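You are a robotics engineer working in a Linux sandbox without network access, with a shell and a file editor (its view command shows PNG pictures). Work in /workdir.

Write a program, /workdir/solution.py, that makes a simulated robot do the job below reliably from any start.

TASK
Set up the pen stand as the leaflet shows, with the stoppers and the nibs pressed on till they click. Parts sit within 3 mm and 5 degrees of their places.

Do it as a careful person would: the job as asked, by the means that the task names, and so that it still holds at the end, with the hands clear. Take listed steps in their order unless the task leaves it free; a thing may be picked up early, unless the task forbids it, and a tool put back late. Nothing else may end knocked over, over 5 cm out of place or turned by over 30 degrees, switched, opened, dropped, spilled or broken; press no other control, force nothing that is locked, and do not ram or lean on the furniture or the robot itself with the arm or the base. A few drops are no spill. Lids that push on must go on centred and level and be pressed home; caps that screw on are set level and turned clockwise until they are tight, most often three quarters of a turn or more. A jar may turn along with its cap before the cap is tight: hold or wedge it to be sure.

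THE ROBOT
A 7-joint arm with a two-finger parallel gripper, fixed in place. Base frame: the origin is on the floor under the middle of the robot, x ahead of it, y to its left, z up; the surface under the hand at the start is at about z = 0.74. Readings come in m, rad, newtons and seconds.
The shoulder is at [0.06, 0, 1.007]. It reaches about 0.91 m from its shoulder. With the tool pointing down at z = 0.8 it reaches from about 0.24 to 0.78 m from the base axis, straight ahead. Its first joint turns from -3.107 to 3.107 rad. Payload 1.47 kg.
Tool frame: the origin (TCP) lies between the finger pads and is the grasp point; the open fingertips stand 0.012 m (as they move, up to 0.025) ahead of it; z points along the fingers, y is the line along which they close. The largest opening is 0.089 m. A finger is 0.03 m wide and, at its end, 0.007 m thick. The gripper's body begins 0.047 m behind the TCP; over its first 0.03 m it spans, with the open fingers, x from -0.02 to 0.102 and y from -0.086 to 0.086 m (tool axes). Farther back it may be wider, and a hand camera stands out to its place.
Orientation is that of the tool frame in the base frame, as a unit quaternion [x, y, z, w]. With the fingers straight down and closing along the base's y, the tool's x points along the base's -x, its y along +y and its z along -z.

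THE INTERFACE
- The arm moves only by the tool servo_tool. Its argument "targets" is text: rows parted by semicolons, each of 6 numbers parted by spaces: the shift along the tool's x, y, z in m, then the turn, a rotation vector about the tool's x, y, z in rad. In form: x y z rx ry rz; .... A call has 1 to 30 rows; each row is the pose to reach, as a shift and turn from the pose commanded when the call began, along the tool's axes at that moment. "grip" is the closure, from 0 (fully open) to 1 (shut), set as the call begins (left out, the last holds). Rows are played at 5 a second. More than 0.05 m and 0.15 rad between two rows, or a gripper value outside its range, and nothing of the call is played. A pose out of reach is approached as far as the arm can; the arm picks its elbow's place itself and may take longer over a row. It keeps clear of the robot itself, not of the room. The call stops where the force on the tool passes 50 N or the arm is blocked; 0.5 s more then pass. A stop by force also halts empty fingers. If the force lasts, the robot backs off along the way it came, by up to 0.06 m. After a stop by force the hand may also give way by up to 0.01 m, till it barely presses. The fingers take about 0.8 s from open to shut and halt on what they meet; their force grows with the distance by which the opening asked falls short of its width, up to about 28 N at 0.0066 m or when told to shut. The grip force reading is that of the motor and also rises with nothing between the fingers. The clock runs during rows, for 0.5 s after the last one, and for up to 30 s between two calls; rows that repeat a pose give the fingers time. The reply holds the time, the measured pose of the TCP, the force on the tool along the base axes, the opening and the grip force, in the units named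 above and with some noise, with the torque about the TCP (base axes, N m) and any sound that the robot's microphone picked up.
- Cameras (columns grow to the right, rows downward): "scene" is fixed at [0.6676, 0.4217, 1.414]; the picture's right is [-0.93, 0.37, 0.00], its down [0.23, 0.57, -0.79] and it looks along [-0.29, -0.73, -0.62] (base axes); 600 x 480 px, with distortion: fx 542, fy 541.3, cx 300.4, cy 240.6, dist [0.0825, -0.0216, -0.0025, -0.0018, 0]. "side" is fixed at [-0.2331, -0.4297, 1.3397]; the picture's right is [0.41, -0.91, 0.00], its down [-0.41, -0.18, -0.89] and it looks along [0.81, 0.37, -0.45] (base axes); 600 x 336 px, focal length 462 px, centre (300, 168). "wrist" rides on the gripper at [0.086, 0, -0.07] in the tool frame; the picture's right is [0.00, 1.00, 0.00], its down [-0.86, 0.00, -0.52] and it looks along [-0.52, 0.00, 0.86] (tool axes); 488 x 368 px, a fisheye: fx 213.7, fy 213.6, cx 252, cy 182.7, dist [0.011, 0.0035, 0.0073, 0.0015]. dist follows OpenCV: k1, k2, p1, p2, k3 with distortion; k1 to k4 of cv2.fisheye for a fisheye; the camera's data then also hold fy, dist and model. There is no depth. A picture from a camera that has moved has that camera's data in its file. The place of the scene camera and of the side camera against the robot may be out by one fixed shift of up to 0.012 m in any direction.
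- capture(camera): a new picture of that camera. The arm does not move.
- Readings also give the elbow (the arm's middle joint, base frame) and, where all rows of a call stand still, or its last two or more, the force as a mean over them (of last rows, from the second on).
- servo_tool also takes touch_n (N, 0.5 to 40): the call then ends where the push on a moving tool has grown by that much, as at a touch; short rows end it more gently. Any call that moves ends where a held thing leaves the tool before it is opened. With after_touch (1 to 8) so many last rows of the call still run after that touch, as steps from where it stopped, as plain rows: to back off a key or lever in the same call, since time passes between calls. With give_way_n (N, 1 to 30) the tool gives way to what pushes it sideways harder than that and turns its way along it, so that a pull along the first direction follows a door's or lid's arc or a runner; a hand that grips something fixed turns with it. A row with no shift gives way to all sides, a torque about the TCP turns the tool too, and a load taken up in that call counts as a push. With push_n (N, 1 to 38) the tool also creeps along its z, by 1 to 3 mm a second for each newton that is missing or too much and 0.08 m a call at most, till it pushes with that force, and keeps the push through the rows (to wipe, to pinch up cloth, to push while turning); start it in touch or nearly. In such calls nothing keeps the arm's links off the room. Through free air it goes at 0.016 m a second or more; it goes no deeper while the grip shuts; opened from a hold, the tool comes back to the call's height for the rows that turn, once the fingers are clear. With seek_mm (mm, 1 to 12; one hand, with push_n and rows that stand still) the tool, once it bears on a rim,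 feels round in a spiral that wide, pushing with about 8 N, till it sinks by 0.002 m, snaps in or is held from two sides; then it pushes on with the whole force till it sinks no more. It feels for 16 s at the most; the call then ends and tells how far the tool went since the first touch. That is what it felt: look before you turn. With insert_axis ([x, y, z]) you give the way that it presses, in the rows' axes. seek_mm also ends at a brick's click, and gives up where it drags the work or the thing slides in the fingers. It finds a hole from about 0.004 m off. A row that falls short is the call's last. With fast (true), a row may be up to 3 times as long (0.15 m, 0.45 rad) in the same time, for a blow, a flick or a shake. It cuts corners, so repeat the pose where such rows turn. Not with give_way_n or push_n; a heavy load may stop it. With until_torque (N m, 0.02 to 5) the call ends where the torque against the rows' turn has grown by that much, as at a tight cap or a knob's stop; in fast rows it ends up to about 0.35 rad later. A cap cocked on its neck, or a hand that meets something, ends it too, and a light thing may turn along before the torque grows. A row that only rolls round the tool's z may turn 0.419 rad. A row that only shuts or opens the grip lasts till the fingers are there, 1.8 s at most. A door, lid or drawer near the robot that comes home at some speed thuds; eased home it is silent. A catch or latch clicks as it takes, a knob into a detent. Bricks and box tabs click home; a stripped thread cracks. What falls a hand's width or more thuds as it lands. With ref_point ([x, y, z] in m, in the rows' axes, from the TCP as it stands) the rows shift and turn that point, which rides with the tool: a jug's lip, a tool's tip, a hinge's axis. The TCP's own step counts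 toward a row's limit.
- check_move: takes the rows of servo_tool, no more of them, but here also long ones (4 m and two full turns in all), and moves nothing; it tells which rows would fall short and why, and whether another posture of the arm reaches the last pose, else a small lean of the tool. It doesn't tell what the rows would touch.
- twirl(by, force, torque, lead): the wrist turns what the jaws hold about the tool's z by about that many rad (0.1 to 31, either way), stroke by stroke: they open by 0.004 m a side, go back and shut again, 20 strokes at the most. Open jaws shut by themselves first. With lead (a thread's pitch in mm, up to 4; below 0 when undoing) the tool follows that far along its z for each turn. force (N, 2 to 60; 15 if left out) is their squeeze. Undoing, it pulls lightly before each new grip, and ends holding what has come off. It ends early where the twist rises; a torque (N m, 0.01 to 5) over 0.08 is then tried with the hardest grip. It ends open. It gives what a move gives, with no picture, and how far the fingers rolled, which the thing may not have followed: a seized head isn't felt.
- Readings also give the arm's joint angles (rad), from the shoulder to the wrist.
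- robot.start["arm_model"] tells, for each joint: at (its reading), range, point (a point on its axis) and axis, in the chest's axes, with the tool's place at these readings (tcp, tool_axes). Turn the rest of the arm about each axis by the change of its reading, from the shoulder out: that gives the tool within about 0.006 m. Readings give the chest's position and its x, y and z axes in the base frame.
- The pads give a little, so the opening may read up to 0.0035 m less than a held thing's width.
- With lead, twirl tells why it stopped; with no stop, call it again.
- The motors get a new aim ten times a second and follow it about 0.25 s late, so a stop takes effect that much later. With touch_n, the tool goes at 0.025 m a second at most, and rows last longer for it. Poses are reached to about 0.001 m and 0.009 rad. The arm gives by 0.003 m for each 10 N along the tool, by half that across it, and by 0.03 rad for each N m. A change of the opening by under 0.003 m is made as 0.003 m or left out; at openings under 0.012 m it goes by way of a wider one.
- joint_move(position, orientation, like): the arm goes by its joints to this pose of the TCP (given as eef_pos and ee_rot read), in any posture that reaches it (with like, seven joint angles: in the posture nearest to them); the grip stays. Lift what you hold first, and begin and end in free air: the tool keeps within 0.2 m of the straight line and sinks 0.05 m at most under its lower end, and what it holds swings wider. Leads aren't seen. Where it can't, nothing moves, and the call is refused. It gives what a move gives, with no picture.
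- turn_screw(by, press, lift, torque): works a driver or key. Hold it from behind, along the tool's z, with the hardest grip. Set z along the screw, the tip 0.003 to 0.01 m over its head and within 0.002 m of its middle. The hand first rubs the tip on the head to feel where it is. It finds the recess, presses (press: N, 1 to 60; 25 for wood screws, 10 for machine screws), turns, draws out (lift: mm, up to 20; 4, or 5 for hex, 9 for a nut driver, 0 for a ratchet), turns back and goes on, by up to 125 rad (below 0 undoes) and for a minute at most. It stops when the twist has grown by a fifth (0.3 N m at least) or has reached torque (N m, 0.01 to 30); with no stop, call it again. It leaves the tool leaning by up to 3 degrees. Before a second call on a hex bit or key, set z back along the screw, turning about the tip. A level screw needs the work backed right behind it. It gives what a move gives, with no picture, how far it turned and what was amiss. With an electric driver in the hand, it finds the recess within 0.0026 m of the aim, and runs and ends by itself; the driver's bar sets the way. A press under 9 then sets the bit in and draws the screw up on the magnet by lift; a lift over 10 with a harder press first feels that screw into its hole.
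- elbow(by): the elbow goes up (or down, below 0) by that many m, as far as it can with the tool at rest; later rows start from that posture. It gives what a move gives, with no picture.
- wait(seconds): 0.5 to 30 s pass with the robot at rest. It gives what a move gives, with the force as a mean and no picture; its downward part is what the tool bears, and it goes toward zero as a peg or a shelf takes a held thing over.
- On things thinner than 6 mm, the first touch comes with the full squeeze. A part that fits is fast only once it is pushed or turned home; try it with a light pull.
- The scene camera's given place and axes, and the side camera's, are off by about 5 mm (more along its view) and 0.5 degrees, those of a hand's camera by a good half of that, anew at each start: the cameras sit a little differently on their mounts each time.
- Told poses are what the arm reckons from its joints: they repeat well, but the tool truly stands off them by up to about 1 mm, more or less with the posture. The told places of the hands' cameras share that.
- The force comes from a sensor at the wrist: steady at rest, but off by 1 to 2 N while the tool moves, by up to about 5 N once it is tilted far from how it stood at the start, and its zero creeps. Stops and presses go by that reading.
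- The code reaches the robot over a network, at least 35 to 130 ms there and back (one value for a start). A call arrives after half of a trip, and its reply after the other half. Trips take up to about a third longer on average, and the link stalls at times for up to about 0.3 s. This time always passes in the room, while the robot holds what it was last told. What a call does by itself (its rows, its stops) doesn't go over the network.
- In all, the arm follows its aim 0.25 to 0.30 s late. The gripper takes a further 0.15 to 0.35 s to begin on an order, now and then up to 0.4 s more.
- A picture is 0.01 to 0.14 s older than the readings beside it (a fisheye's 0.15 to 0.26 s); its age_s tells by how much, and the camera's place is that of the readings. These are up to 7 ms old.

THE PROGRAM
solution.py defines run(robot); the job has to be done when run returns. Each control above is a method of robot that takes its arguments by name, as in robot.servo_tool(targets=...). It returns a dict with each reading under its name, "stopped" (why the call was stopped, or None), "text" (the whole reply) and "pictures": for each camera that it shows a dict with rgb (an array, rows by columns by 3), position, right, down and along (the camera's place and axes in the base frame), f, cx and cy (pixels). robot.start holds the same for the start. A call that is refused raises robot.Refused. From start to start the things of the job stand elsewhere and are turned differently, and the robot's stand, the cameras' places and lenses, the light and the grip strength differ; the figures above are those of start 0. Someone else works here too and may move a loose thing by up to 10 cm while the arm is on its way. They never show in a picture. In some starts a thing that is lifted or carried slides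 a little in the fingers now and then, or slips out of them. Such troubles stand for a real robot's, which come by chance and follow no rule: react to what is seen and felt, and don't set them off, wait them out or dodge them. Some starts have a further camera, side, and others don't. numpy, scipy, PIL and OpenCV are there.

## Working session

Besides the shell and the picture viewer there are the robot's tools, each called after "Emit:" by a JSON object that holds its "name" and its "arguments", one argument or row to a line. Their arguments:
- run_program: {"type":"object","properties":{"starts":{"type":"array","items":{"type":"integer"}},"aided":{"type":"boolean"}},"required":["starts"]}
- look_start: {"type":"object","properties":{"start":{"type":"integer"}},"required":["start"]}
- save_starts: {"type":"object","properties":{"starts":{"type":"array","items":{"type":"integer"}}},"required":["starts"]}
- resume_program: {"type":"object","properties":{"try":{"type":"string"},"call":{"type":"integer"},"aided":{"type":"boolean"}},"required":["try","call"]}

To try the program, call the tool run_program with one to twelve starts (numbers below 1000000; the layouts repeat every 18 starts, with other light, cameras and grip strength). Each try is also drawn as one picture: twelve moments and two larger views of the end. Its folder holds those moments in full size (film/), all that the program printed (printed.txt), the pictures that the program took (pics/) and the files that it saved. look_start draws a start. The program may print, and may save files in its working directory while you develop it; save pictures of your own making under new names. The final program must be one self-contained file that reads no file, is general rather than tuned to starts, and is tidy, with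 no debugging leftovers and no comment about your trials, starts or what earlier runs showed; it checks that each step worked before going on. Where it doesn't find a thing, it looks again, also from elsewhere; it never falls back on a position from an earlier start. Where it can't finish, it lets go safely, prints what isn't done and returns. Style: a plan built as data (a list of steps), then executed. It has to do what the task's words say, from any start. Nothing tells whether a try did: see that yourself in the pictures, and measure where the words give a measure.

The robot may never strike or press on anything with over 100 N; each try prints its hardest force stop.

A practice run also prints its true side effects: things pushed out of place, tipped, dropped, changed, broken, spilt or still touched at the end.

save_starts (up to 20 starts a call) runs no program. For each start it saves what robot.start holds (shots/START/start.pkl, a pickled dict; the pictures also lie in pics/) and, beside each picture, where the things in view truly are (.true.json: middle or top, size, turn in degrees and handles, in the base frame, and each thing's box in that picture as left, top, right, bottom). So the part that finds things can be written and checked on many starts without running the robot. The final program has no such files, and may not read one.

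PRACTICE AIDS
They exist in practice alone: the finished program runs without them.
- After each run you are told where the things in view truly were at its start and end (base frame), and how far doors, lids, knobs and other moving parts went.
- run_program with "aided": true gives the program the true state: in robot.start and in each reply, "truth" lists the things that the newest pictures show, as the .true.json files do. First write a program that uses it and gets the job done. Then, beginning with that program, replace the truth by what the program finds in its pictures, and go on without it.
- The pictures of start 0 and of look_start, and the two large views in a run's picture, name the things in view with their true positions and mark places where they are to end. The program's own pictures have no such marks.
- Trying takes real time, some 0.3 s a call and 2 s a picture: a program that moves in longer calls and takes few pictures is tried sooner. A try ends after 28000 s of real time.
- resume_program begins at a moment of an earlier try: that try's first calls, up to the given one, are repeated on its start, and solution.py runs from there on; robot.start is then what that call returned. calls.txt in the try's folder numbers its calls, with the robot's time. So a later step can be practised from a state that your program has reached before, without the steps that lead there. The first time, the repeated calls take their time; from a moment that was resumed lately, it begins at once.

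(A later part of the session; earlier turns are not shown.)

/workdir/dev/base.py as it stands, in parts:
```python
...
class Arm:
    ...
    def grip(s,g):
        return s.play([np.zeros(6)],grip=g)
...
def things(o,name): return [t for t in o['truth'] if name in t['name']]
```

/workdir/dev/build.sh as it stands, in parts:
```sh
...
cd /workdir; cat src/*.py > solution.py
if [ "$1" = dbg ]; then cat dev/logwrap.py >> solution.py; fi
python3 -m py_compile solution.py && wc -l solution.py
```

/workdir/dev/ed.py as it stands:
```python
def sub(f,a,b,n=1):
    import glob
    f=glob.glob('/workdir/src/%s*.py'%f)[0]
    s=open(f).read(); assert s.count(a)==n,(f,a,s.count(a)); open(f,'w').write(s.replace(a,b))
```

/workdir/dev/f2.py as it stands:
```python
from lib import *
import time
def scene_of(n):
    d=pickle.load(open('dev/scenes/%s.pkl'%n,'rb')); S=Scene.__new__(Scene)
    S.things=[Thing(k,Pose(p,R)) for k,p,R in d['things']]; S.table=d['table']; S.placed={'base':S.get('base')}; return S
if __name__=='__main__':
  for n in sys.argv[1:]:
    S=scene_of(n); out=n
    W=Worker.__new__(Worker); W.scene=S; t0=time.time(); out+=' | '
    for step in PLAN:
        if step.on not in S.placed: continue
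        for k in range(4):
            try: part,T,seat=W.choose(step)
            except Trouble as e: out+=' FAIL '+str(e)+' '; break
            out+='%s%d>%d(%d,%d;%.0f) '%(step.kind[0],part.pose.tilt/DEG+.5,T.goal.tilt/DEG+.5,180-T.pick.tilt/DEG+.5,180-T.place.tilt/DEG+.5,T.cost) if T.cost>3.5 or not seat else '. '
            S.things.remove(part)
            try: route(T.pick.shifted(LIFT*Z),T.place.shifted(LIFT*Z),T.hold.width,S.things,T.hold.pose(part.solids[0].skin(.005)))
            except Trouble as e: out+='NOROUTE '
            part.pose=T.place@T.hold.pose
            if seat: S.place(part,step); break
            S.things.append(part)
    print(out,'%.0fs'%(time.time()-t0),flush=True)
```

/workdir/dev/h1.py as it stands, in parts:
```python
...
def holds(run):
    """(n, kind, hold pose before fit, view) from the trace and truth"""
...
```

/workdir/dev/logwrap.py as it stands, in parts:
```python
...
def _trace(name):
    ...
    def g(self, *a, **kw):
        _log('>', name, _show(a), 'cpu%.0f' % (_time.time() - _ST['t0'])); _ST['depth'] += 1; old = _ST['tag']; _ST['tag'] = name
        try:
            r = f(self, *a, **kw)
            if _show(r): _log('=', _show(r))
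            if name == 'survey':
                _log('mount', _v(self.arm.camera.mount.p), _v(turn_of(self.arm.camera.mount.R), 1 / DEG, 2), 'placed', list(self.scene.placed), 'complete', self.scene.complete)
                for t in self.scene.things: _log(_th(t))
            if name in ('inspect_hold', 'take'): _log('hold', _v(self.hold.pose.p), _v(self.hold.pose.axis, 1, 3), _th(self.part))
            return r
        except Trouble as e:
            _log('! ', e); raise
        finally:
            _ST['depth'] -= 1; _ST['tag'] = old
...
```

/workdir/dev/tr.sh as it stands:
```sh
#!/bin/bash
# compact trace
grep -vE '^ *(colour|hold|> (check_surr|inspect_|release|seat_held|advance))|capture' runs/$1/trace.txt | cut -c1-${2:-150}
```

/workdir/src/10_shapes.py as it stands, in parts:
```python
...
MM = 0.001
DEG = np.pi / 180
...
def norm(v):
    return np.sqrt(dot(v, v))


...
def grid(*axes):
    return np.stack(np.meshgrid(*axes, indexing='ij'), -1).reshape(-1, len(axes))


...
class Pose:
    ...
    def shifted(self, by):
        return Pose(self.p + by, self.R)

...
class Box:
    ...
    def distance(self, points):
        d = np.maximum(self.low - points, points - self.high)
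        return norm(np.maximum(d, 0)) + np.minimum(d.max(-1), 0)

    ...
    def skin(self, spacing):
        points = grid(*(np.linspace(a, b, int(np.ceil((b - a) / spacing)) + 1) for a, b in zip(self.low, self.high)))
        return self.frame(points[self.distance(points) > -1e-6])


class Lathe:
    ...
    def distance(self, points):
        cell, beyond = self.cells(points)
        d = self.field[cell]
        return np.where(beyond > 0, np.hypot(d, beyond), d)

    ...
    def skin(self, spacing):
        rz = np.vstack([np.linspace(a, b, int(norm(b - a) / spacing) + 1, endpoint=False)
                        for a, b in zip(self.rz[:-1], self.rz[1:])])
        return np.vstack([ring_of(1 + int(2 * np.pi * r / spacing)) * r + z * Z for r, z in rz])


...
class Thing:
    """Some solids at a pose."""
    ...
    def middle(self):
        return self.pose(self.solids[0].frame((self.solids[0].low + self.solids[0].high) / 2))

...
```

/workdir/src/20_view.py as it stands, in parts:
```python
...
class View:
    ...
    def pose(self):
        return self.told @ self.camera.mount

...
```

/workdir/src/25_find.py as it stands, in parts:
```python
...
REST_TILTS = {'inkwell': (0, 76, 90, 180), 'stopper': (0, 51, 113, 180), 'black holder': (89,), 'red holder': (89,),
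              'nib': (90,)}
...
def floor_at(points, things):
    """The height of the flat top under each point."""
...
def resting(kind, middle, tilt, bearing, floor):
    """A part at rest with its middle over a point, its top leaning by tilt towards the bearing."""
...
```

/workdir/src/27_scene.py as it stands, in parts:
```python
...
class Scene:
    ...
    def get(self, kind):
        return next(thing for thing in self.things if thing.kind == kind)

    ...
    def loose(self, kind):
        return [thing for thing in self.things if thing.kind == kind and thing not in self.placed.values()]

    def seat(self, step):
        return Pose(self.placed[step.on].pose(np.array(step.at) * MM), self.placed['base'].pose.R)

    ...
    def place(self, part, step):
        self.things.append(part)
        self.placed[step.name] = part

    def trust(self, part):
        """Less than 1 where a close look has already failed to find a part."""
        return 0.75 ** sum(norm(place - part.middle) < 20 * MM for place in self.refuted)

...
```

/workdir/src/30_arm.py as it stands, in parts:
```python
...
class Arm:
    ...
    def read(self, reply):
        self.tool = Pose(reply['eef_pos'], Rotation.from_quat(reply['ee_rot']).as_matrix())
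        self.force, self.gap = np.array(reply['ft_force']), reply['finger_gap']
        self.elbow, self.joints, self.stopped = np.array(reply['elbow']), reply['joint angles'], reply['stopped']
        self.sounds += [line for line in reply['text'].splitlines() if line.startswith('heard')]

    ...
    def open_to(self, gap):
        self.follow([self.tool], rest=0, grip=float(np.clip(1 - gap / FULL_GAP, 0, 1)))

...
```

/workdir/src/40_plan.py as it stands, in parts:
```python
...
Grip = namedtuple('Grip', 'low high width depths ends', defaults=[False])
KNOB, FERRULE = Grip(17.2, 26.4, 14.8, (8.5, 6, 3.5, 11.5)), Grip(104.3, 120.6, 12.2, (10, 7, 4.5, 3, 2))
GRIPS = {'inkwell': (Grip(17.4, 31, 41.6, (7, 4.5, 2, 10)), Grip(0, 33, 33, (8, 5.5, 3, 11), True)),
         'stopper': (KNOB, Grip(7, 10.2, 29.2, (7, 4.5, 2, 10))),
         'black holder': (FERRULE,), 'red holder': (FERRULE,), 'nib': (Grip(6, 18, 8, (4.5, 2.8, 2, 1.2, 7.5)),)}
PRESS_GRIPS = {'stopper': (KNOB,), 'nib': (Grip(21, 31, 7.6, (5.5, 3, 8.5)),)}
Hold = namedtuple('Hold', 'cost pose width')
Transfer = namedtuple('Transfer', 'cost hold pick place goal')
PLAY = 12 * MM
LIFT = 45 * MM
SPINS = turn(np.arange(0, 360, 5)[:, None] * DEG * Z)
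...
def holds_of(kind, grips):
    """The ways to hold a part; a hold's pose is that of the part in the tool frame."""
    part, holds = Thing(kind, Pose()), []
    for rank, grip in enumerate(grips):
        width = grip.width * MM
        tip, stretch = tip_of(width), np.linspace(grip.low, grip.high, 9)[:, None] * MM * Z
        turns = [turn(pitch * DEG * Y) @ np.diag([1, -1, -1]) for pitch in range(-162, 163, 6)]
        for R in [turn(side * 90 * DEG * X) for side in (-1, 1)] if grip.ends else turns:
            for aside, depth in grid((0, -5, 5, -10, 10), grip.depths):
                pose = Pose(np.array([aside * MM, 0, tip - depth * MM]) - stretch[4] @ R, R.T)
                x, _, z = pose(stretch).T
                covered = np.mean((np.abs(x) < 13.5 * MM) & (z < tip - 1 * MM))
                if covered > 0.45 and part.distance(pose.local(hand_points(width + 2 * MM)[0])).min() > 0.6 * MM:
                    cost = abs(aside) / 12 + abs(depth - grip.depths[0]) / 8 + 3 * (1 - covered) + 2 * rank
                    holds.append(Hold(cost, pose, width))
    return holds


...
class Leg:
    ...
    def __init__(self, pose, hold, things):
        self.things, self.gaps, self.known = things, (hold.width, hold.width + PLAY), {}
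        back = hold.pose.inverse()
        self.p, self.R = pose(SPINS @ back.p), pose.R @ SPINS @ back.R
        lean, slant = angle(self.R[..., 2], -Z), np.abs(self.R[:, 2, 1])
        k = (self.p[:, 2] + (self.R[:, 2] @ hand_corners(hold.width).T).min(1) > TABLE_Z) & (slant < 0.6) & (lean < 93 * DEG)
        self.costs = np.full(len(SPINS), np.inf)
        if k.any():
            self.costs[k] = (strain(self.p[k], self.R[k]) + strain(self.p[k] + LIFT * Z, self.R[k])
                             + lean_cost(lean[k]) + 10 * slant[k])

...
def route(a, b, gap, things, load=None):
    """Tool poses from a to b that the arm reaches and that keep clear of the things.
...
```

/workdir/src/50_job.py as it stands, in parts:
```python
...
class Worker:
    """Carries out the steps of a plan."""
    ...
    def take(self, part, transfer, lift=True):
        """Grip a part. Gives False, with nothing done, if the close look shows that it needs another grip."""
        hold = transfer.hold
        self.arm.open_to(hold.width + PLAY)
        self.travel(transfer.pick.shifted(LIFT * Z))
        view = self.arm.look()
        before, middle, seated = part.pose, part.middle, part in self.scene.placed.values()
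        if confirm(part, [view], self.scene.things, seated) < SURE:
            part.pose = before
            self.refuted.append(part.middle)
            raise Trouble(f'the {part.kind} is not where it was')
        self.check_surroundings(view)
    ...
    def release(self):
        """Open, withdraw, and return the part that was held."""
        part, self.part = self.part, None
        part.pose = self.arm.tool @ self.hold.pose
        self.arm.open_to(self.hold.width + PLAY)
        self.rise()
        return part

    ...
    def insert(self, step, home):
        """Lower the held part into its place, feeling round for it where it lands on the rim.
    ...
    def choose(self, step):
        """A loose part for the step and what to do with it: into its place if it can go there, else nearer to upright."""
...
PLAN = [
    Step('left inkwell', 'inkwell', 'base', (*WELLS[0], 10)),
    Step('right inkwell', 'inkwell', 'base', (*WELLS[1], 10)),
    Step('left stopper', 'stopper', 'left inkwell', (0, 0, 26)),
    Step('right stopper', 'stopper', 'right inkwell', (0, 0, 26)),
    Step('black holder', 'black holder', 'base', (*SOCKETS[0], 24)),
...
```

View /tmp/a.png

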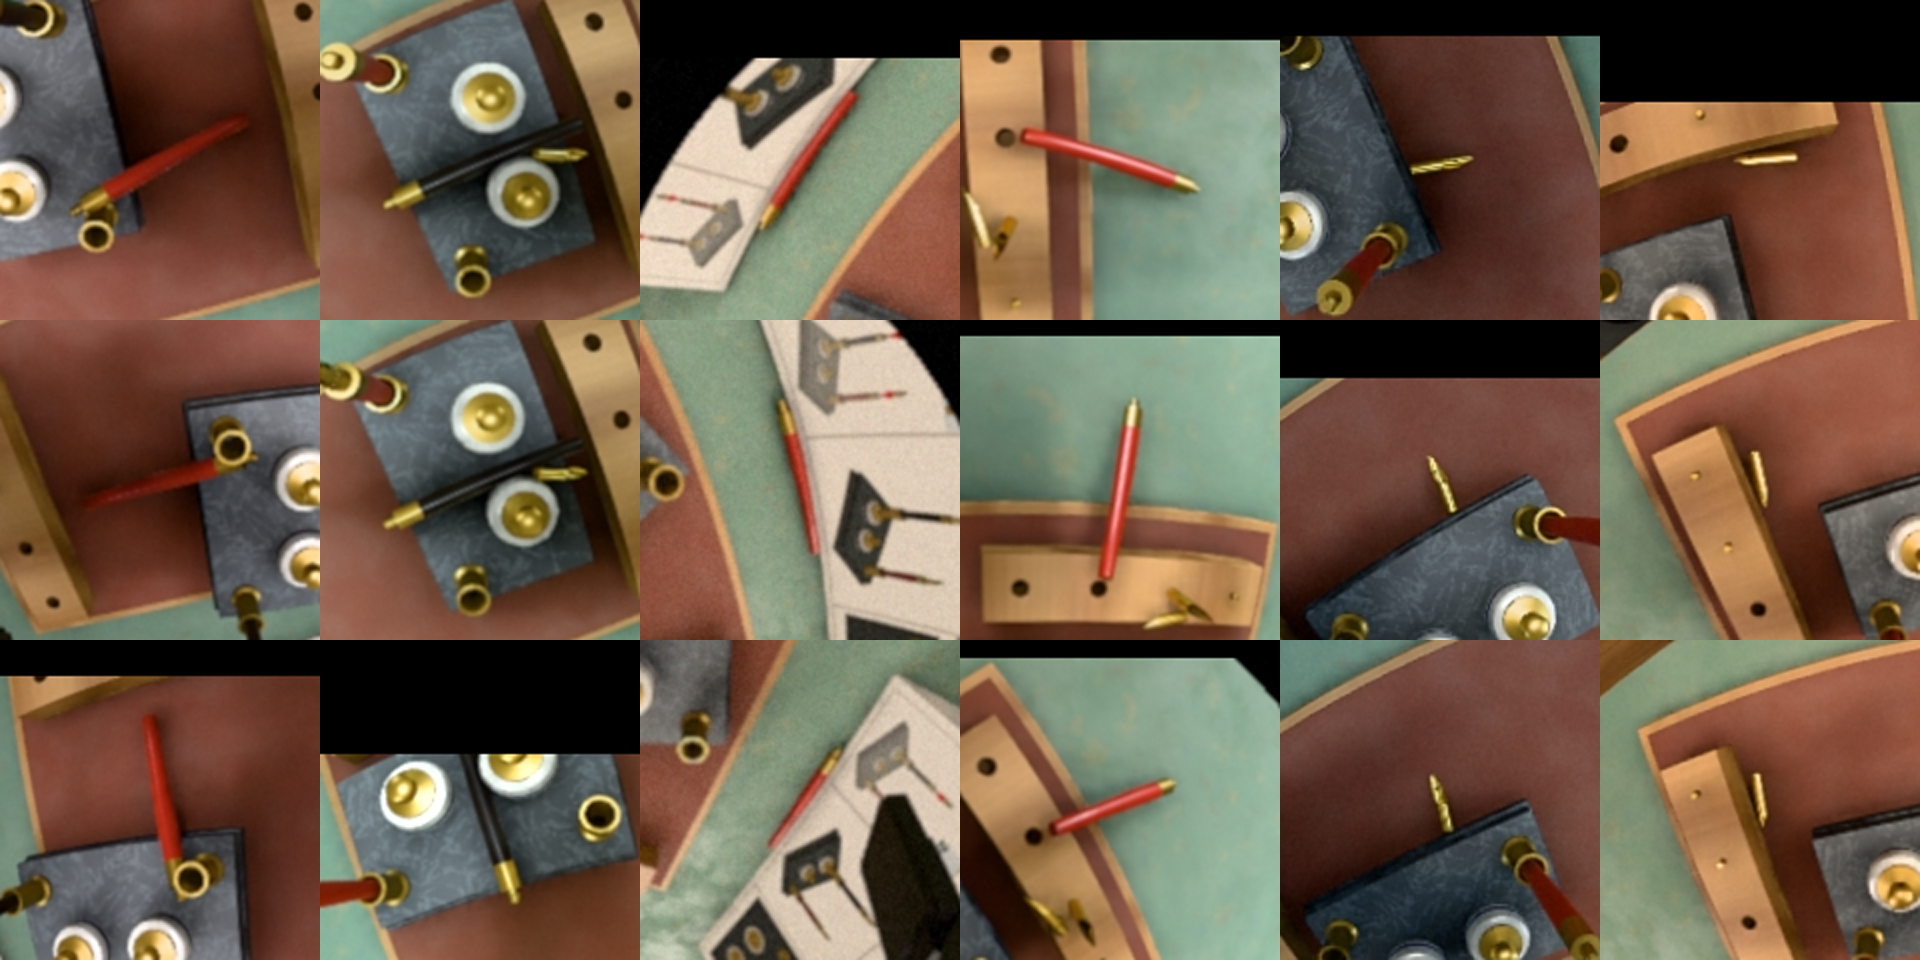

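```bash
cd /workdir && cat dev/f4.py; dev/tr.sh 021_start93 150 | grep -B12 -m1 "black holder is not where"; dev/tr.sh 021_start102 150 | grep -B10 -m1 "fingers met"; dev/tr.sh 021_start99 150 | grep -B10 -m1 "fingers met"
```

```text
from f2 import *
kind=sys.argv[1]; rng=np.random.default_rng(int(sys.argv[2]))
for trial in range(int(sys.argv[3])):
    n=rng.choice([0,1,3,5,6,8,9,10,12,13,15]); S=scene_of(n); W=Worker.__new__(Worker); W.scene=S
    for step in PLAN:
        part=S.loose(step.kind)[0]; S.things.remove(part)
        if step.kind==kind: break
        part.pose=S.seat(step); S.place(part,step)
    S.things=[t for t in S.things if t.kind!=kind or t in S.placed.values()]
    while True:
        p=S.get('board').pose.p+np.r_[rng.uniform(-.17,.17,2),0]; tilt=rng.choice([t for t in REST_TILTS[kind] if t]); fl=floor_at(p,S.things)
        part=resting(kind,p,tilt*DEG,rng.uniform(0,6.28),fl); P=part.pose(part.solids[0].skin(.004))
        if np.ptp(floor_at(P,S.things))<1e-4 and min(t.distance(P).min() for t in S.things)>-.0005 and S.get('base').distance(P).min()>-1e-4: break
    near=min(t.distance(P).min() for t in S.things if t.kind!='board')
    S.things.append(part); t0=time.time(); out='L%d %s r%.2f near%.0f h%.0f: '%(n,part.middle.round(2),norm(part.middle[:2]),near*1000,wrap(heading(part.pose.axis)-heading(part.middle))/DEG)
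    for k in range(4):
        try: part,T,seat=W.choose(step)
        except Trouble as e: out+=' FAIL '; break
        out+='%d>%d(%d,%d;%.0f) '%(part.pose.tilt/DEG+.5,T.goal.tilt/DEG+.5,180-T.pick.tilt/DEG+.5,180-T.place.tilt/DEG+.5,T.cost)
        S.things.remove(part)
        try: route(T.pick.shifted(LIFT*Z),T.place.shifted(LIFT*Z),T.hold.width,S.things,T.hold.pose(part.solids[0].skin(.005)))
        except Trouble as e: out+='NOROUTE '
        part.pose=T.place@T.hold.pose
        if seat: break
        S.things.append(part)
    print(out,'%.0fs'%(time.time()-t0),flush=True)
 nib@(451.7 124.5 799.0) t0.0 h-80 [err(0.7 0.5 0.0) t0 y-80]
 nib@(501.3 132.6 799.0) t0.0 h-81 [err(0.3 -0.4 0.0) t0 y-80]
 red holder@(599.5 149.7 820.5) t0.0 h-80 [err(0.5 0.7 0.5) t0 y100]
 black holder@(530.3 233.0 779.8) t88.1 h99 [err(0.3 -0.0 -0.2) t89 y18]
 > choose black holder cpu253
  = black holder@(530.3 233.0 779.8) t88.1 h99 [err(0.3 -0.0 -0.2) t89 y18] T(cost 10.6 pick (520.5 294.2 798.2)t140 place (462.6 239.1 900.8)t132 goa
 > take black holder@(530.3 233.0 779.8) t88.1 h99 [err(0.3 -0.0 -0.2) t89 y18] T(cost 10.6 pick (520.5 294.2 798.2)t140 place (462.6 239.1 900.8)t132
  #140 t249 r1 grip=0.728 (486.1 348.5 965.4) lean0 j(-0.6 0.2 1.2 2.3) F(-0.2 0.1 0.5) gap24.0 gf0  
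  #141 t256 r30  (515.5 301.6 965.6) lean35 j(-0.2 -0.4 1.6 -0.4) F(-0.1 0.0 0.4) gap24.0 gf0  
  #142 t259 r12  (520.6 294.5 842.9) lean40 j(-0.2 -0.5 1.4 -0.8) F(-0.4 -0.5 0.3) gap24.0 gf0  
  refit 0.58 moved(0.3 -2.1 4.5) black holder@(530.9 230.9 780.5) t91.5 h99 [err(0.9 -2.1 0.5) t89 y18]
  confirm 0.33 
  !  the black holder is not where it was
 red holder@(619.9 142.5 782.6) t86.9 h-147 [err(-1.1 0.5 2.6) t89 y-57]
 > choose red holder cpu342
  = red holder@(619.9 142.5 782.6) t86.9 h-147 [err(-1.1 0.5 2.6) t89 y-57] T(cost 13.9 pick (581.5 114.3 802.9)t146 place (639.9 151.8 886.7)t126 goa
 > take red holder@(619.9 142.5 782.6) t86.9 h-147 [err(-1.1 0.5 2.6) t89 y-57] T(cost 13.9 pick (581.5 114.3 802.9)t146 place (639.9 151.8 886.7)t126
  #204 t350 r1 grip=0.728 (590.5 288.3 965.8) lean0 j(-0.3 0.2 1.3 2.3) F(0.8 0.0 0.4) gap24.5 gf0  
  #205 t355 r21  (581.5 113.7 847.4) lean34 j(-0.4 1.2 0.4 1.7) F(0.5 -0.3 0.2) gap24.5 gf0  
  refit 0.81 moved(-4.5 -1.9 1.1) red holder@(616.0 139.6 782.4) t88.1 h-146 [err(-5.0 -2.4 2.4) t89 y-57]
  confirm 0.68 
  #207 t357 r3  (577.7 110.9 826.3) lean35 j(-0.3 1.4 0.5 1.6) F(0.9 0.2 -0.1) gap24.5 gf0  
  #208 t359 r6 touch_n=4 (577.9 111.5 804.9) lean35 j(-0.3 1.5 0.4 1.5) F(0.9 0.2 -0.1) gap24.5 gf0 stopped in row 6: the force on the tool changed by
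  !  the fingers met something over the red holder
 > take nib@(606.3 21.1 783.8) t90.0 h14 [err(-0.7 0.1 -0.2) t90 y-75] T(cost 23.4 pick (604.4 20.6 807.4)t180 place (706.9 105.6 911.3)t90 goal (715.
  #354 t1140 r1 grip=0.775 (493.9 282.3 965.9) lean0 j(-0.1 0.0 1.1 2.7) F(-0.5 -0.4 0.0) gap20.0 gf0  
  #355 t1146 r30  (602.8 20.2 907.7) lean1 j(-0.1 0.1 1.0 -0.2) F(-0.5 -0.3 0.4) gap20.0 gf0  
  #356 t1148 r4  (604.6 20.6 852.2) lean0 j(-0.1 0.1 0.9 -0.3) F(-0.5 -0.3 0.3) gap20.0 gf0  
  refit 0.65 moved(0.0 0.0 -0.0) nib@(606.0 21.2 783.8) t90.0 h14 [err(-1.0 0.2 -0.2) t90 y-75]
  confirm 0.65 
  #358 t1150 r3  (604.6 20.3 833.0) lean0 j(-0.1 0.1 0.8 -0.3) F(-0.2 -0.7 1.0) gap20.0 gf0  
  #359 t1151 r2  (604.6 20.9 833.0) lean0 j(-0.1 0.1 0.8 -0.3) F(0.0 -1.0 1.7) gap20.0 gf0  
  #360 t1152 r2  (603.8 20.4 832.3) lean0 j(-0.1 0.1 0.8 -0.3) F(0.4 -0.7 2.3) gap20.0 gf0  
  #361 t1154 r6 touch_n=4 (603.9 20.7 829.0) lean0 j(-0.1 0.1 0.8 -0.3) F(-0.7 -0.3 0.1) gap20.0 gf0 stopped in row 3: the force on the tool changed b
  !  the fingers met something over the nib
```

```bash
cd /workdir && dev/tr.sh 021_start91 170 | grep -A400 "INJECTED DROP black" | grep -A42 -m1 "> choose black"
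```

```text
 > choose black holder cpu293
  = black holder@(650.6 29.1 820.5) t0.1 h-90 [err(0.6 0.1 -0.5) t4 y80] T(cost 0.0 pick (650.7 29.1 883.4)t180 place (630.1 88.7 901.3)t180 goal (630.2 88.7 773.9)t0 w12
 > take black holder@(650.6 29.1 820.5) t0.1 h-90 [err(0.6 0.1 -0.5) t4 y80] T(cost 0.0 pick (650.7 29.1 883.4)t180 place (630.1 88.7 901.3)t180 goal (630.2 88.7 773.9)t0
  #179 t308 r1 grip=0.728 (606.0 245.6 965.9) lean0 j(-0.5 0.2 1.3 2.3) F(-0.3 -0.3 -0.1) gap24.7 gf0  
  #180 t314 r28  (650.3 28.9 928.6) lean0 j(-0.3 0.1 1.1 -0.1) F(-0.3 -0.1 0.1) gap24.7 gf0  
  refit 0.51 moved(0.3 0.2 0.0) black holder@(650.9 29.3 820.5) t0.0 h-90 [err(0.9 0.3 -0.5) t4 y80]
  confirm 0.44 
  #182 t316 r3  (650.6 29.2 908.3) lean0 j(-0.3 0.1 1.1 -0.1) F(0.0 -0.2 0.0) gap24.7 gf0  
  #183 t318 r6 touch_n=4 (651.5 29.1 883.8) lean0 j(-0.2 0.1 1.0 -0.1) F(-0.2 -0.1 0.2) gap24.7 gf0  
  #184 t319 r1 grip=1 (651.5 29.4 883.9) lean0 j(-0.2 0.1 1.0 -0.1) F(0.0 0.6 0.3) gap12.5 gf28  
  #185 t321 r6  (651.5 29.4 928.3) lean0 j(-0.3 0.1 1.1 -0.1) F(0.0 0.1 0.0) gap12.5 gf28  
   refit 0.60 moved(0.0 0.3 -0.3) black holder@(651.0 29.1 864.7) t0.5 h-90 [err(1.0 0.1 -0.3) t3 y80]
  = True
  > line_up black holder (630.7 88.5 902.1)t180 cpu305
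   #187 t324 r9  (630.3 88.3 958.6) lean0 j(-0.2 0.1 1.2 -0.1) F(0.0 -0.4 0.0) gap12.5 gf28  
    refit 0.59 moved(-0.0 0.0 0.1) black holder@(630.0 88.7 895.0) t0.2 h-85 [err(1.0 0.7 0.0) t3 y85]
    refit 0.90 moved(-0.2 -0.1 -0.0) base@(659.9 152.6 752.9) t0.1 h90
   #189 t326 r4 touch_n=4 (630.9 88.6 948.1) lean0 j(-0.2 0.1 1.2 -0.1) F(-0.1 -0.1 -0.1) gap12.5 gf28  
    refit 0.62 moved(0.0 -0.2 -0.1) black holder@(630.6 88.7 884.4) t0.2 h-85 [err(0.6 0.7 -0.6) t3 y85]
   = (630.5 88.6 902.1)t180
  > insert black holder (630.5 88.6 902.1)t180 cpu312
   #191 t327 r2  (630.1 87.8 948.4) lean0 j(-0.2 0.1 1.2 -0.1) F(-0.4 -0.2 -0.1) gap12.5 gf28  
   #192 t328 r2  (630.4 89.3 948.1) lean0 j(-0.2 0.1 1.2 -0.1) F(0.0 -0.3 -0.1) gap12.5 gf28  
   #193 t329 r2  (630.7 88.3 948.1) lean0 j(-0.2 0.1 1.2 -0.1) F(-0.3 0.0 -0.1) gap12.5 gf28  
   #194 t333 r19 touch_n=4 (630.8 88.5 901.9) lean0 j(-0.2 0.1 1.0 -0.1) F(0.8 0.1 0.5) gap12.5 gf27 stopped in row 19: the force on the tool changed by as much as was as
   #195 t334 r1 grip=0.728 (630.8 88.5 901.8) lean0 j(-0.2 0.1 1.0 -0.1) F(-0.2 -0.1 0.2) gap23.9 gf0  
   #196 t336 r6  (631.0 88.2 946.8) lean0 j(-0.2 0.1 1.1 -0.1) F(0.0 -0.2 0.0) gap23.9 gf0  
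   = black holder@(630.5 88.3 838.2) t0.2 h-85 [err(0.5 0.3 -46.8) t3 y85]
  > check_seated black holder black holder@(630.5 88.3 838.2) t0.2 h-85 [err(0.5 0.3 -46.8) t3 y85] cpu319
   refit 0.80 moved(-0.1 0.2 0.0) black holder@(629.6 88.4 838.4) t0.5 h-85 [err(0.6 0.4 0.4) t0 y86]
   confirm 0.76 
 > choose red holder cpu320
  = red holder@(697.0 32.0 820.5) t0.0 h-90 [err(0.0 3.0 0.5) t0 y90] T(cost 0.0 pick (697.0 32.0 883.4)t180 place (629.7 216.6 901.3)t180 goal (629.8 216.6 773.9)t0 w12.
 > take red holder@(697.0 32.0 820.5) t0.0 h-90 [err(0.0 3.0 0.5) t0 y90] T(cost 0.0 pick (697.0 32.0 883.4)t180 place (629.7 216.6 901.3)t180 goal (629.8 216.6 773.9)t0 
  #198 t338 r1 grip=0.728 (630.9 88.2 946.7) lean0 j(-0.2 0.1 1.2 -0.1) F(0.0 0.0 -0.1) gap23.9 gf0  
  #199 t340 r7  (697.0 31.7 927.6) lean0 j(-0.2 0.1 1.2 -0.1) F(-0.2 0.0 -0.1) gap23.9 gf0  
  refit 0.83 moved(-0.1 -2.9 0.0) red holder@(696.9 29.1 820.6) t0.1 h-90 [err(-0.1 0.1 0.6) t0 y90]
  confirm 0.81 
  #201 t341 r3  (696.6 28.7 908.8) lean0 j(-0.2 0.1 1.2 -0.1) F(-0.3 0.0 0.0) gap23.9 gf0  
  #202 t342 r2  (697.4 29.4 908.9) lean0 j(-0.2 0.1 1.2 -0.1) F(-0.2 -0.2 -0.2) gap23.9 gf0  
  #203 t343 r2  (696.8 28.9 908.0) lean0 j(-0.2 0.1 1.2 -0.1) F(-0.2 -0.1 -0.1) gap23.9 gf0  
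  #204 t345 r6 touch_n=4 (696.8 29.8 883.0) lean0 j(-0.2 0.1 1.1 -0.1) F(-0.1 -0.3 0.1) gap23.9 gf0  
  #205 t346 r1 grip=1 (696.7 29.9 883.0) lean0 j(-0.2 0.1 1.1 -0.1) F(-0.1 -0.4 -0.1) gap12.5 gf28  
```

```bash
cd /workdir && python3 - <<'E'
import sys,re; sys.path.insert(0,'dev')
from ed import sub
sub('40','''KNOB, FERRULE = Grip(17.2, 26.4, 14.8, (8.5, 6, 3.5, 11.5)), Grip(104.3, 120.6, 12.2, (10, 7, 4.5, 3, 2))
''','''KNOB = Grip(17.2, 26.4, 14.8, (8.5, 6, 3.5, 11.5))
SHAFT = (Grip(104.3, 120.6, 12.2, (10, 7, 4.5, 3, 2)), Grip(76, 92, 11.2, (4.5, 2.5)), Grip(46, 62, 10, (4, 2.5)),
         Grip(6, 22, 8.8, (3.5, 2)))
''')
sub('40','''         'black holder': (FERRULE,), 'red holder': (FERRULE,), 'nib': (Grip(6, 18, 8, (4.5, 2.8, 2, 1.2, 7.5)),)}
''','''         'black holder': SHAFT, 'red holder': SHAFT,
         'nib': (Grip(6, 18, 8, (4.5, 2.8, 2, 1.2, 7.5)), Grip(14, 24, 8, (2.8, 1.5)), Grip(0, 38, 38, (3.1,), True))}
''')
sub('40',"'cost pose width')","'cost pose width opening')")
sub('40','''PLAY = 12 * MM
''','')
sub('40','grid((0, -5, 5, -10, 10), grip.depths)','grid((0, -5, 5, -10, 10, -13, 13), grip.depths)')
sub('40','''                    holds.append(Hold(cost, pose, width))
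''','''                    holds += [Hold(cost, pose, width, width + 12 * MM), Hold(cost + 2.5, pose, width, width + 6 * MM)]
''')
sub('40','(hold.width, hold.width + PLAY)','(hold.width, hold.opening)')
sub('50','self.arm.open_to(hold.width + PLAY)','self.arm.open_to(hold.opening)')
sub('50','self.arm.open_to(self.hold.width + PLAY)','self.arm.open_to(self.hold.opening)')
sub('27','0.75 ** sum','0.85 ** sum')
s=open('dev/logwrap.py').read().replace("if name in ('inspect_hold', 'take'):","if name in ('inspect_hold', 'take') and self.part:"); open('dev/logwrap.py','w').write(s)
E
cat dev/f2.py | head -30; cat > dev/f5.py <<'E'
# planner on parts lying near walls, flat or leaning
from f2 import *
def case(a):
    kind,seed=a; rng=np.random.default_rng(seed)
    n=rng.choice([0,1,3,5,6,8,9,10,12,13,15]); S=scene_of(n); W=Worker.__new__(Worker); W.scene=S; last=rng.random()<.5
    for step in PLAN:
        part=S.loose(step.kind)[0]; S.things.remove(part)
        if step.kind==kind and (kind!='nib' or not last or 'right' in step.name): break
        part.pose=S.seat(step); S.place(part,step)
    S.things=[t for t in S.things if t.kind!=kind or t in S.placed.values()]
    close=rng.random()<.6
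    while True:
        p=(S.get('base').pose.p+S.get('block').pose.p)/2+np.r_[rng.normal(0,.07,2),0]; tilt=rng.choice([t for t in REST_TILTS[kind] if t]); fl=floor_at(p,S.things)
        part=resting(kind,p,tilt*DEG,rng.uniform(0,6.28),fl); P=part.pose(part.solids[0].skin(.004))
        if np.ptp(floor_at(P,S.things))<1e-4 and min(t.distance(P).min() for t in S.things)>-.0005 and S.get('base').distance(P).min()>-1e-4:
            Q=P[P[:,2]>fl+.0035]; near=min(t.distance(Q).min() for t in S.things if t.kind!='board')
            if near<.0034 or not close: break
    S.things.append(part); t0=time.time(); out='s%d L%d %s r%.2f near%.0f: '%(seed,n,part.middle.round(3),norm(part.middle[:2]),near*1000)
    first=Thing(kind,part.pose)
    for k in range(4):
        try: part,T,seat=W.choose(step)
        except Trouble as e: out+=' FAIL '; break
        out+='%d>%d(%d,%d;w%.0f+%.0f;%.0f) '%(part.pose.tilt/DEG+.5,T.goal.tilt/DEG+.5,180-T.pick.tilt/DEG+.5,180-T.place.tilt/DEG+.5,T.hold.width*1e3,(T.hold.opening-T.hold.width)*1e3,T.cost)
        S.things.remove(part)
        try: route(T.pick.shifted(LIFT*Z),T.place.shifted(LIFT*Z),T.hold.width,S.things,T.hold.pose(part.solids[0].skin(.005)))
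        except Trouble as e: out+='NOROUTE '
        part.pose=T.place@T.hold.pose
        if seat: break
        S.things.append(part)
    else: out+=' LOOP'
    im=np.full((300,300,3),255,np.uint8); c=first.middle[:2]
    for t in [t for t in S.things if t is not part]+[first]:
        for s in t.solids:
            q=((t.pose(s.skin(.003))[:,:2]-c)*1000*(1,-1)+150).astype(np.int32); cv2.polylines(im,[cv2.convexHull(q)],True,(0,0,255) if t is first else (0,0,0))
    cv2.putText(im,'s%d z%d r%.2f'%(seed,first.middle[2]*1000,norm(c)),(3,14),0,.5,(200,0,0))
    return out+'%.0fs'%(time.time()-t0),im
if __name__=='__main__':
    from multiprocessing import Pool
    kind=sys.argv[1]; seeds=eval(sys.argv[2]); bad=[]
    for out,im in Pool(2).imap(case,[(kind,s) for s in seeds]):
        if len(sys.argv)>3 or any(w in out for w in('FAIL','NOROUTE','LOOP')): print(out,flush=True)
        if 'FAIL' in out: bad.append(im)
    print(len(bad),'of',len(seeds),'fail')
    while len(bad)%5: bad.append(bad[0]*0)
    if bad: cv2.imwrite('/tmp/a.png',np.vstack([np.hstack(bad[k:k+5]) for k in range(0,len(bad),5)]))
E
export OMP_NUM_THREADS=1 OPENBLAS_NUM_THREADS=1; time python3 dev/f5.py nib "range(24)" v
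```

```text
from lib import *
import time
def scene_of(n):
    d=pickle.load(open('dev/scenes/%s.pkl'%n,'rb')); S=Scene.__new__(Scene)
    S.things=[Thing(k,Pose(p,R)) for k,p,R in d['things']]; S.table=d['table']; S.placed={'base':S.get('base')}; return S
if __name__=='__main__':
  for n in sys.argv[1:]:
    S=scene_of(n); out=n
    W=Worker.__new__(Worker); W.scene=S; t0=time.time(); out+=' | '
    for step in PLAN:
        if step.on not in S.placed: continue
        for k in range(4):
            try: part,T,seat=W.choose(step)
            except Trouble as e: out+=' FAIL '+str(e)+' '; break
            out+='%s%d>%d(%d,%d;%.0f) '%(step.kind[0],part.pose.tilt/DEG+.5,T.goal.tilt/DEG+.5,180-T.pick.tilt/DEG+.5,180-T.place.tilt/DEG+.5,T.cost) if T.cost>3.5 or not seat else '. '
            S.things.remove(part)
            try: route(T.pick.shifted(LIFT*Z),T.place.shifted(LIFT*Z),T.hold.width,S.things,T.hold.pose(part.solids[0].skin(.005)))
            except Trouble as e: out+='NOROUTE '
            part.pose=T.place@T.hold.pose
            if seat: S.place(part,step); break
            S.things.append(part)
    print(out,'%.0fs'%(time.time()-t0),flush=True)
s0 L13 [0.592 0.056 0.754] r0.60 near0: 90>90(0,0;w8+12;4) 90>0(0,90;w8+12;23) 61s
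s1 L8 [0.546 0.136 0.754] r0.56 near1: 90>90(0,0;w38+12;10) 90>0(0,90;w8+12;23) 116s
s2 L13 [0.417 0.199 0.754] r0.46 near4: 90>0(0,90;w8+12;25) 20s
s3 L12 [0.572 0.111 0.754] r0.58 near4: 90>90(0,0;w38+12;11) 90>0(0,90;w8+12;23) 117s
s4 L10 [ 0.692 -0.002  0.744] r0.69 near22: 90>0(0,90;w8+12;23) 2s
s5 L10 [0.563 0.19  0.778] r0.59 near3:  FAIL 296s
s6 L6 [ 0.551 -0.212  0.754] r0.59 near3:  FAIL 180s
s7 L15 [0.583 0.085 0.784] r0.59 near4: 90>0(0,90;w8+12;23) 33s
s8 L10 [0.564 0.22  0.778] r0.61 near3: 90>0(0,90;w8+6;29) 91s
s9 L6 [ 0.489 -0.294  0.744] r0.57 near32: 90>0(0,90;w8+12;23) 3s
Still running in the background as job /tmp/bash_jobs.1000/54f7fb6103ec (pid 6102).
```

```bash
cd /workdir; ls; cat /tmp/bash_jobs.1000/54f7fb6103ec/rc 2>/dev/null; cat /tmp/bash_jobs.1000/54f7fb6103ec/stdout | tail -40; ps aux | grep python | head; wc -l src/*.py
```

```text
__pycache__
dev
pics
runs
shots
solution.py
src
start0
from lib import *
import time
def scene_of(n):
    d=pickle.load(open('dev/scenes/%s.pkl'%n,'rb')); S=Scene.__new__(Scene)
    S.things=[Thing(k,Pose(p,R)) for k,p,R in d['things']]; S.table=d['table']; S.placed={'base':S.get('base')}; return S
if __name__=='__main__':
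  for n in sys.argv[1:]:
    S=scene_of(n); out=n
    W=Worker.__new__(Worker); W.scene=S; t0=time.time(); out+=' | '
    for step in PLAN:
        if step.on not in S.placed: continue
        for k in range(4):
            try: part,T,seat=W.choose(step)
            except Trouble as e: out+=' FAIL '+str(e)+' '; break
            out+='%s%d>%d(%d,%d;%.0f) '%(step.kind[0],part.pose.tilt/DEG+.5,T.goal.tilt/DEG+.5,180-T.pick.tilt/DEG+.5,180-T.place.tilt/DEG+.5,T.cost) if T.cost>3.5 or not seat else '. '
            S.things.remove(part)
            try: route(T.pick.shifted(LIFT*Z),T.place.shifted(LIFT*Z),T.hold.width,S.things,T.hold.pose(part.solids[0].skin(.005)))
            except Trouble as e: out+='NOROUTE '
            part.pose=T.place@T.hold.pose
            if seat: S.place(part,step); break
            S.things.append(part)
    print(out,'%.0fs'%(time.time()-t0),flush=True)
s0 L13 [0.592 0.056 0.754] r0.60 near0: 90>90(0,0;w8+12;4) 90>0(0,90;w8+12;23) 61s
s1 L8 [0.546 0.136 0.754] r0.56 near1: 90>90(0,0;w38+12;10) 90>0(0,90;w8+12;23) 116s
s2 L13 [0.417 0.199 0.754] r0.46 near4: 90>0(0,90;w8+12;25) 20s
s3 L12 [0.572 0.111 0.754] r0.58 near4: 90>90(0,0;w38+12;11) 90>0(0,90;w8+12;23) 117s
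s4 L10 [ 0.692 -0.002  0.744] r0.69 near22: 90>0(0,90;w8+12;23) 2s
s5 L10 [0.563 0.19  0.778] r0.59 near3:  FAIL 296s
s6 L6 [ 0.551 -0.212  0.754] r0.59 near3:  FAIL 180s
s7 L15 [0.583 0.085 0.784] r0.59 near4: 90>0(0,90;w8+12;23) 33s
s8 L10 [0.564 0.22  0.778] r0.61 near3: 90>0(0,90;w8+6;29) 91s
s9 L6 [ 0.489 -0.294  0.744] r0.57 near32: 90>0(0,90;w8+12;23) 3s
agent     6137  0.0  0.0   4320  2692 ?        S    02:24   0:00 grep python
  352 src/10_shapes.py
  175 src/20_view.py
  278 src/25_find.py
  105 src/27_scene.py
  142 src/30_arm.py
  207 src/40_plan.py
  415 src/50_job.py
 1674 total
```

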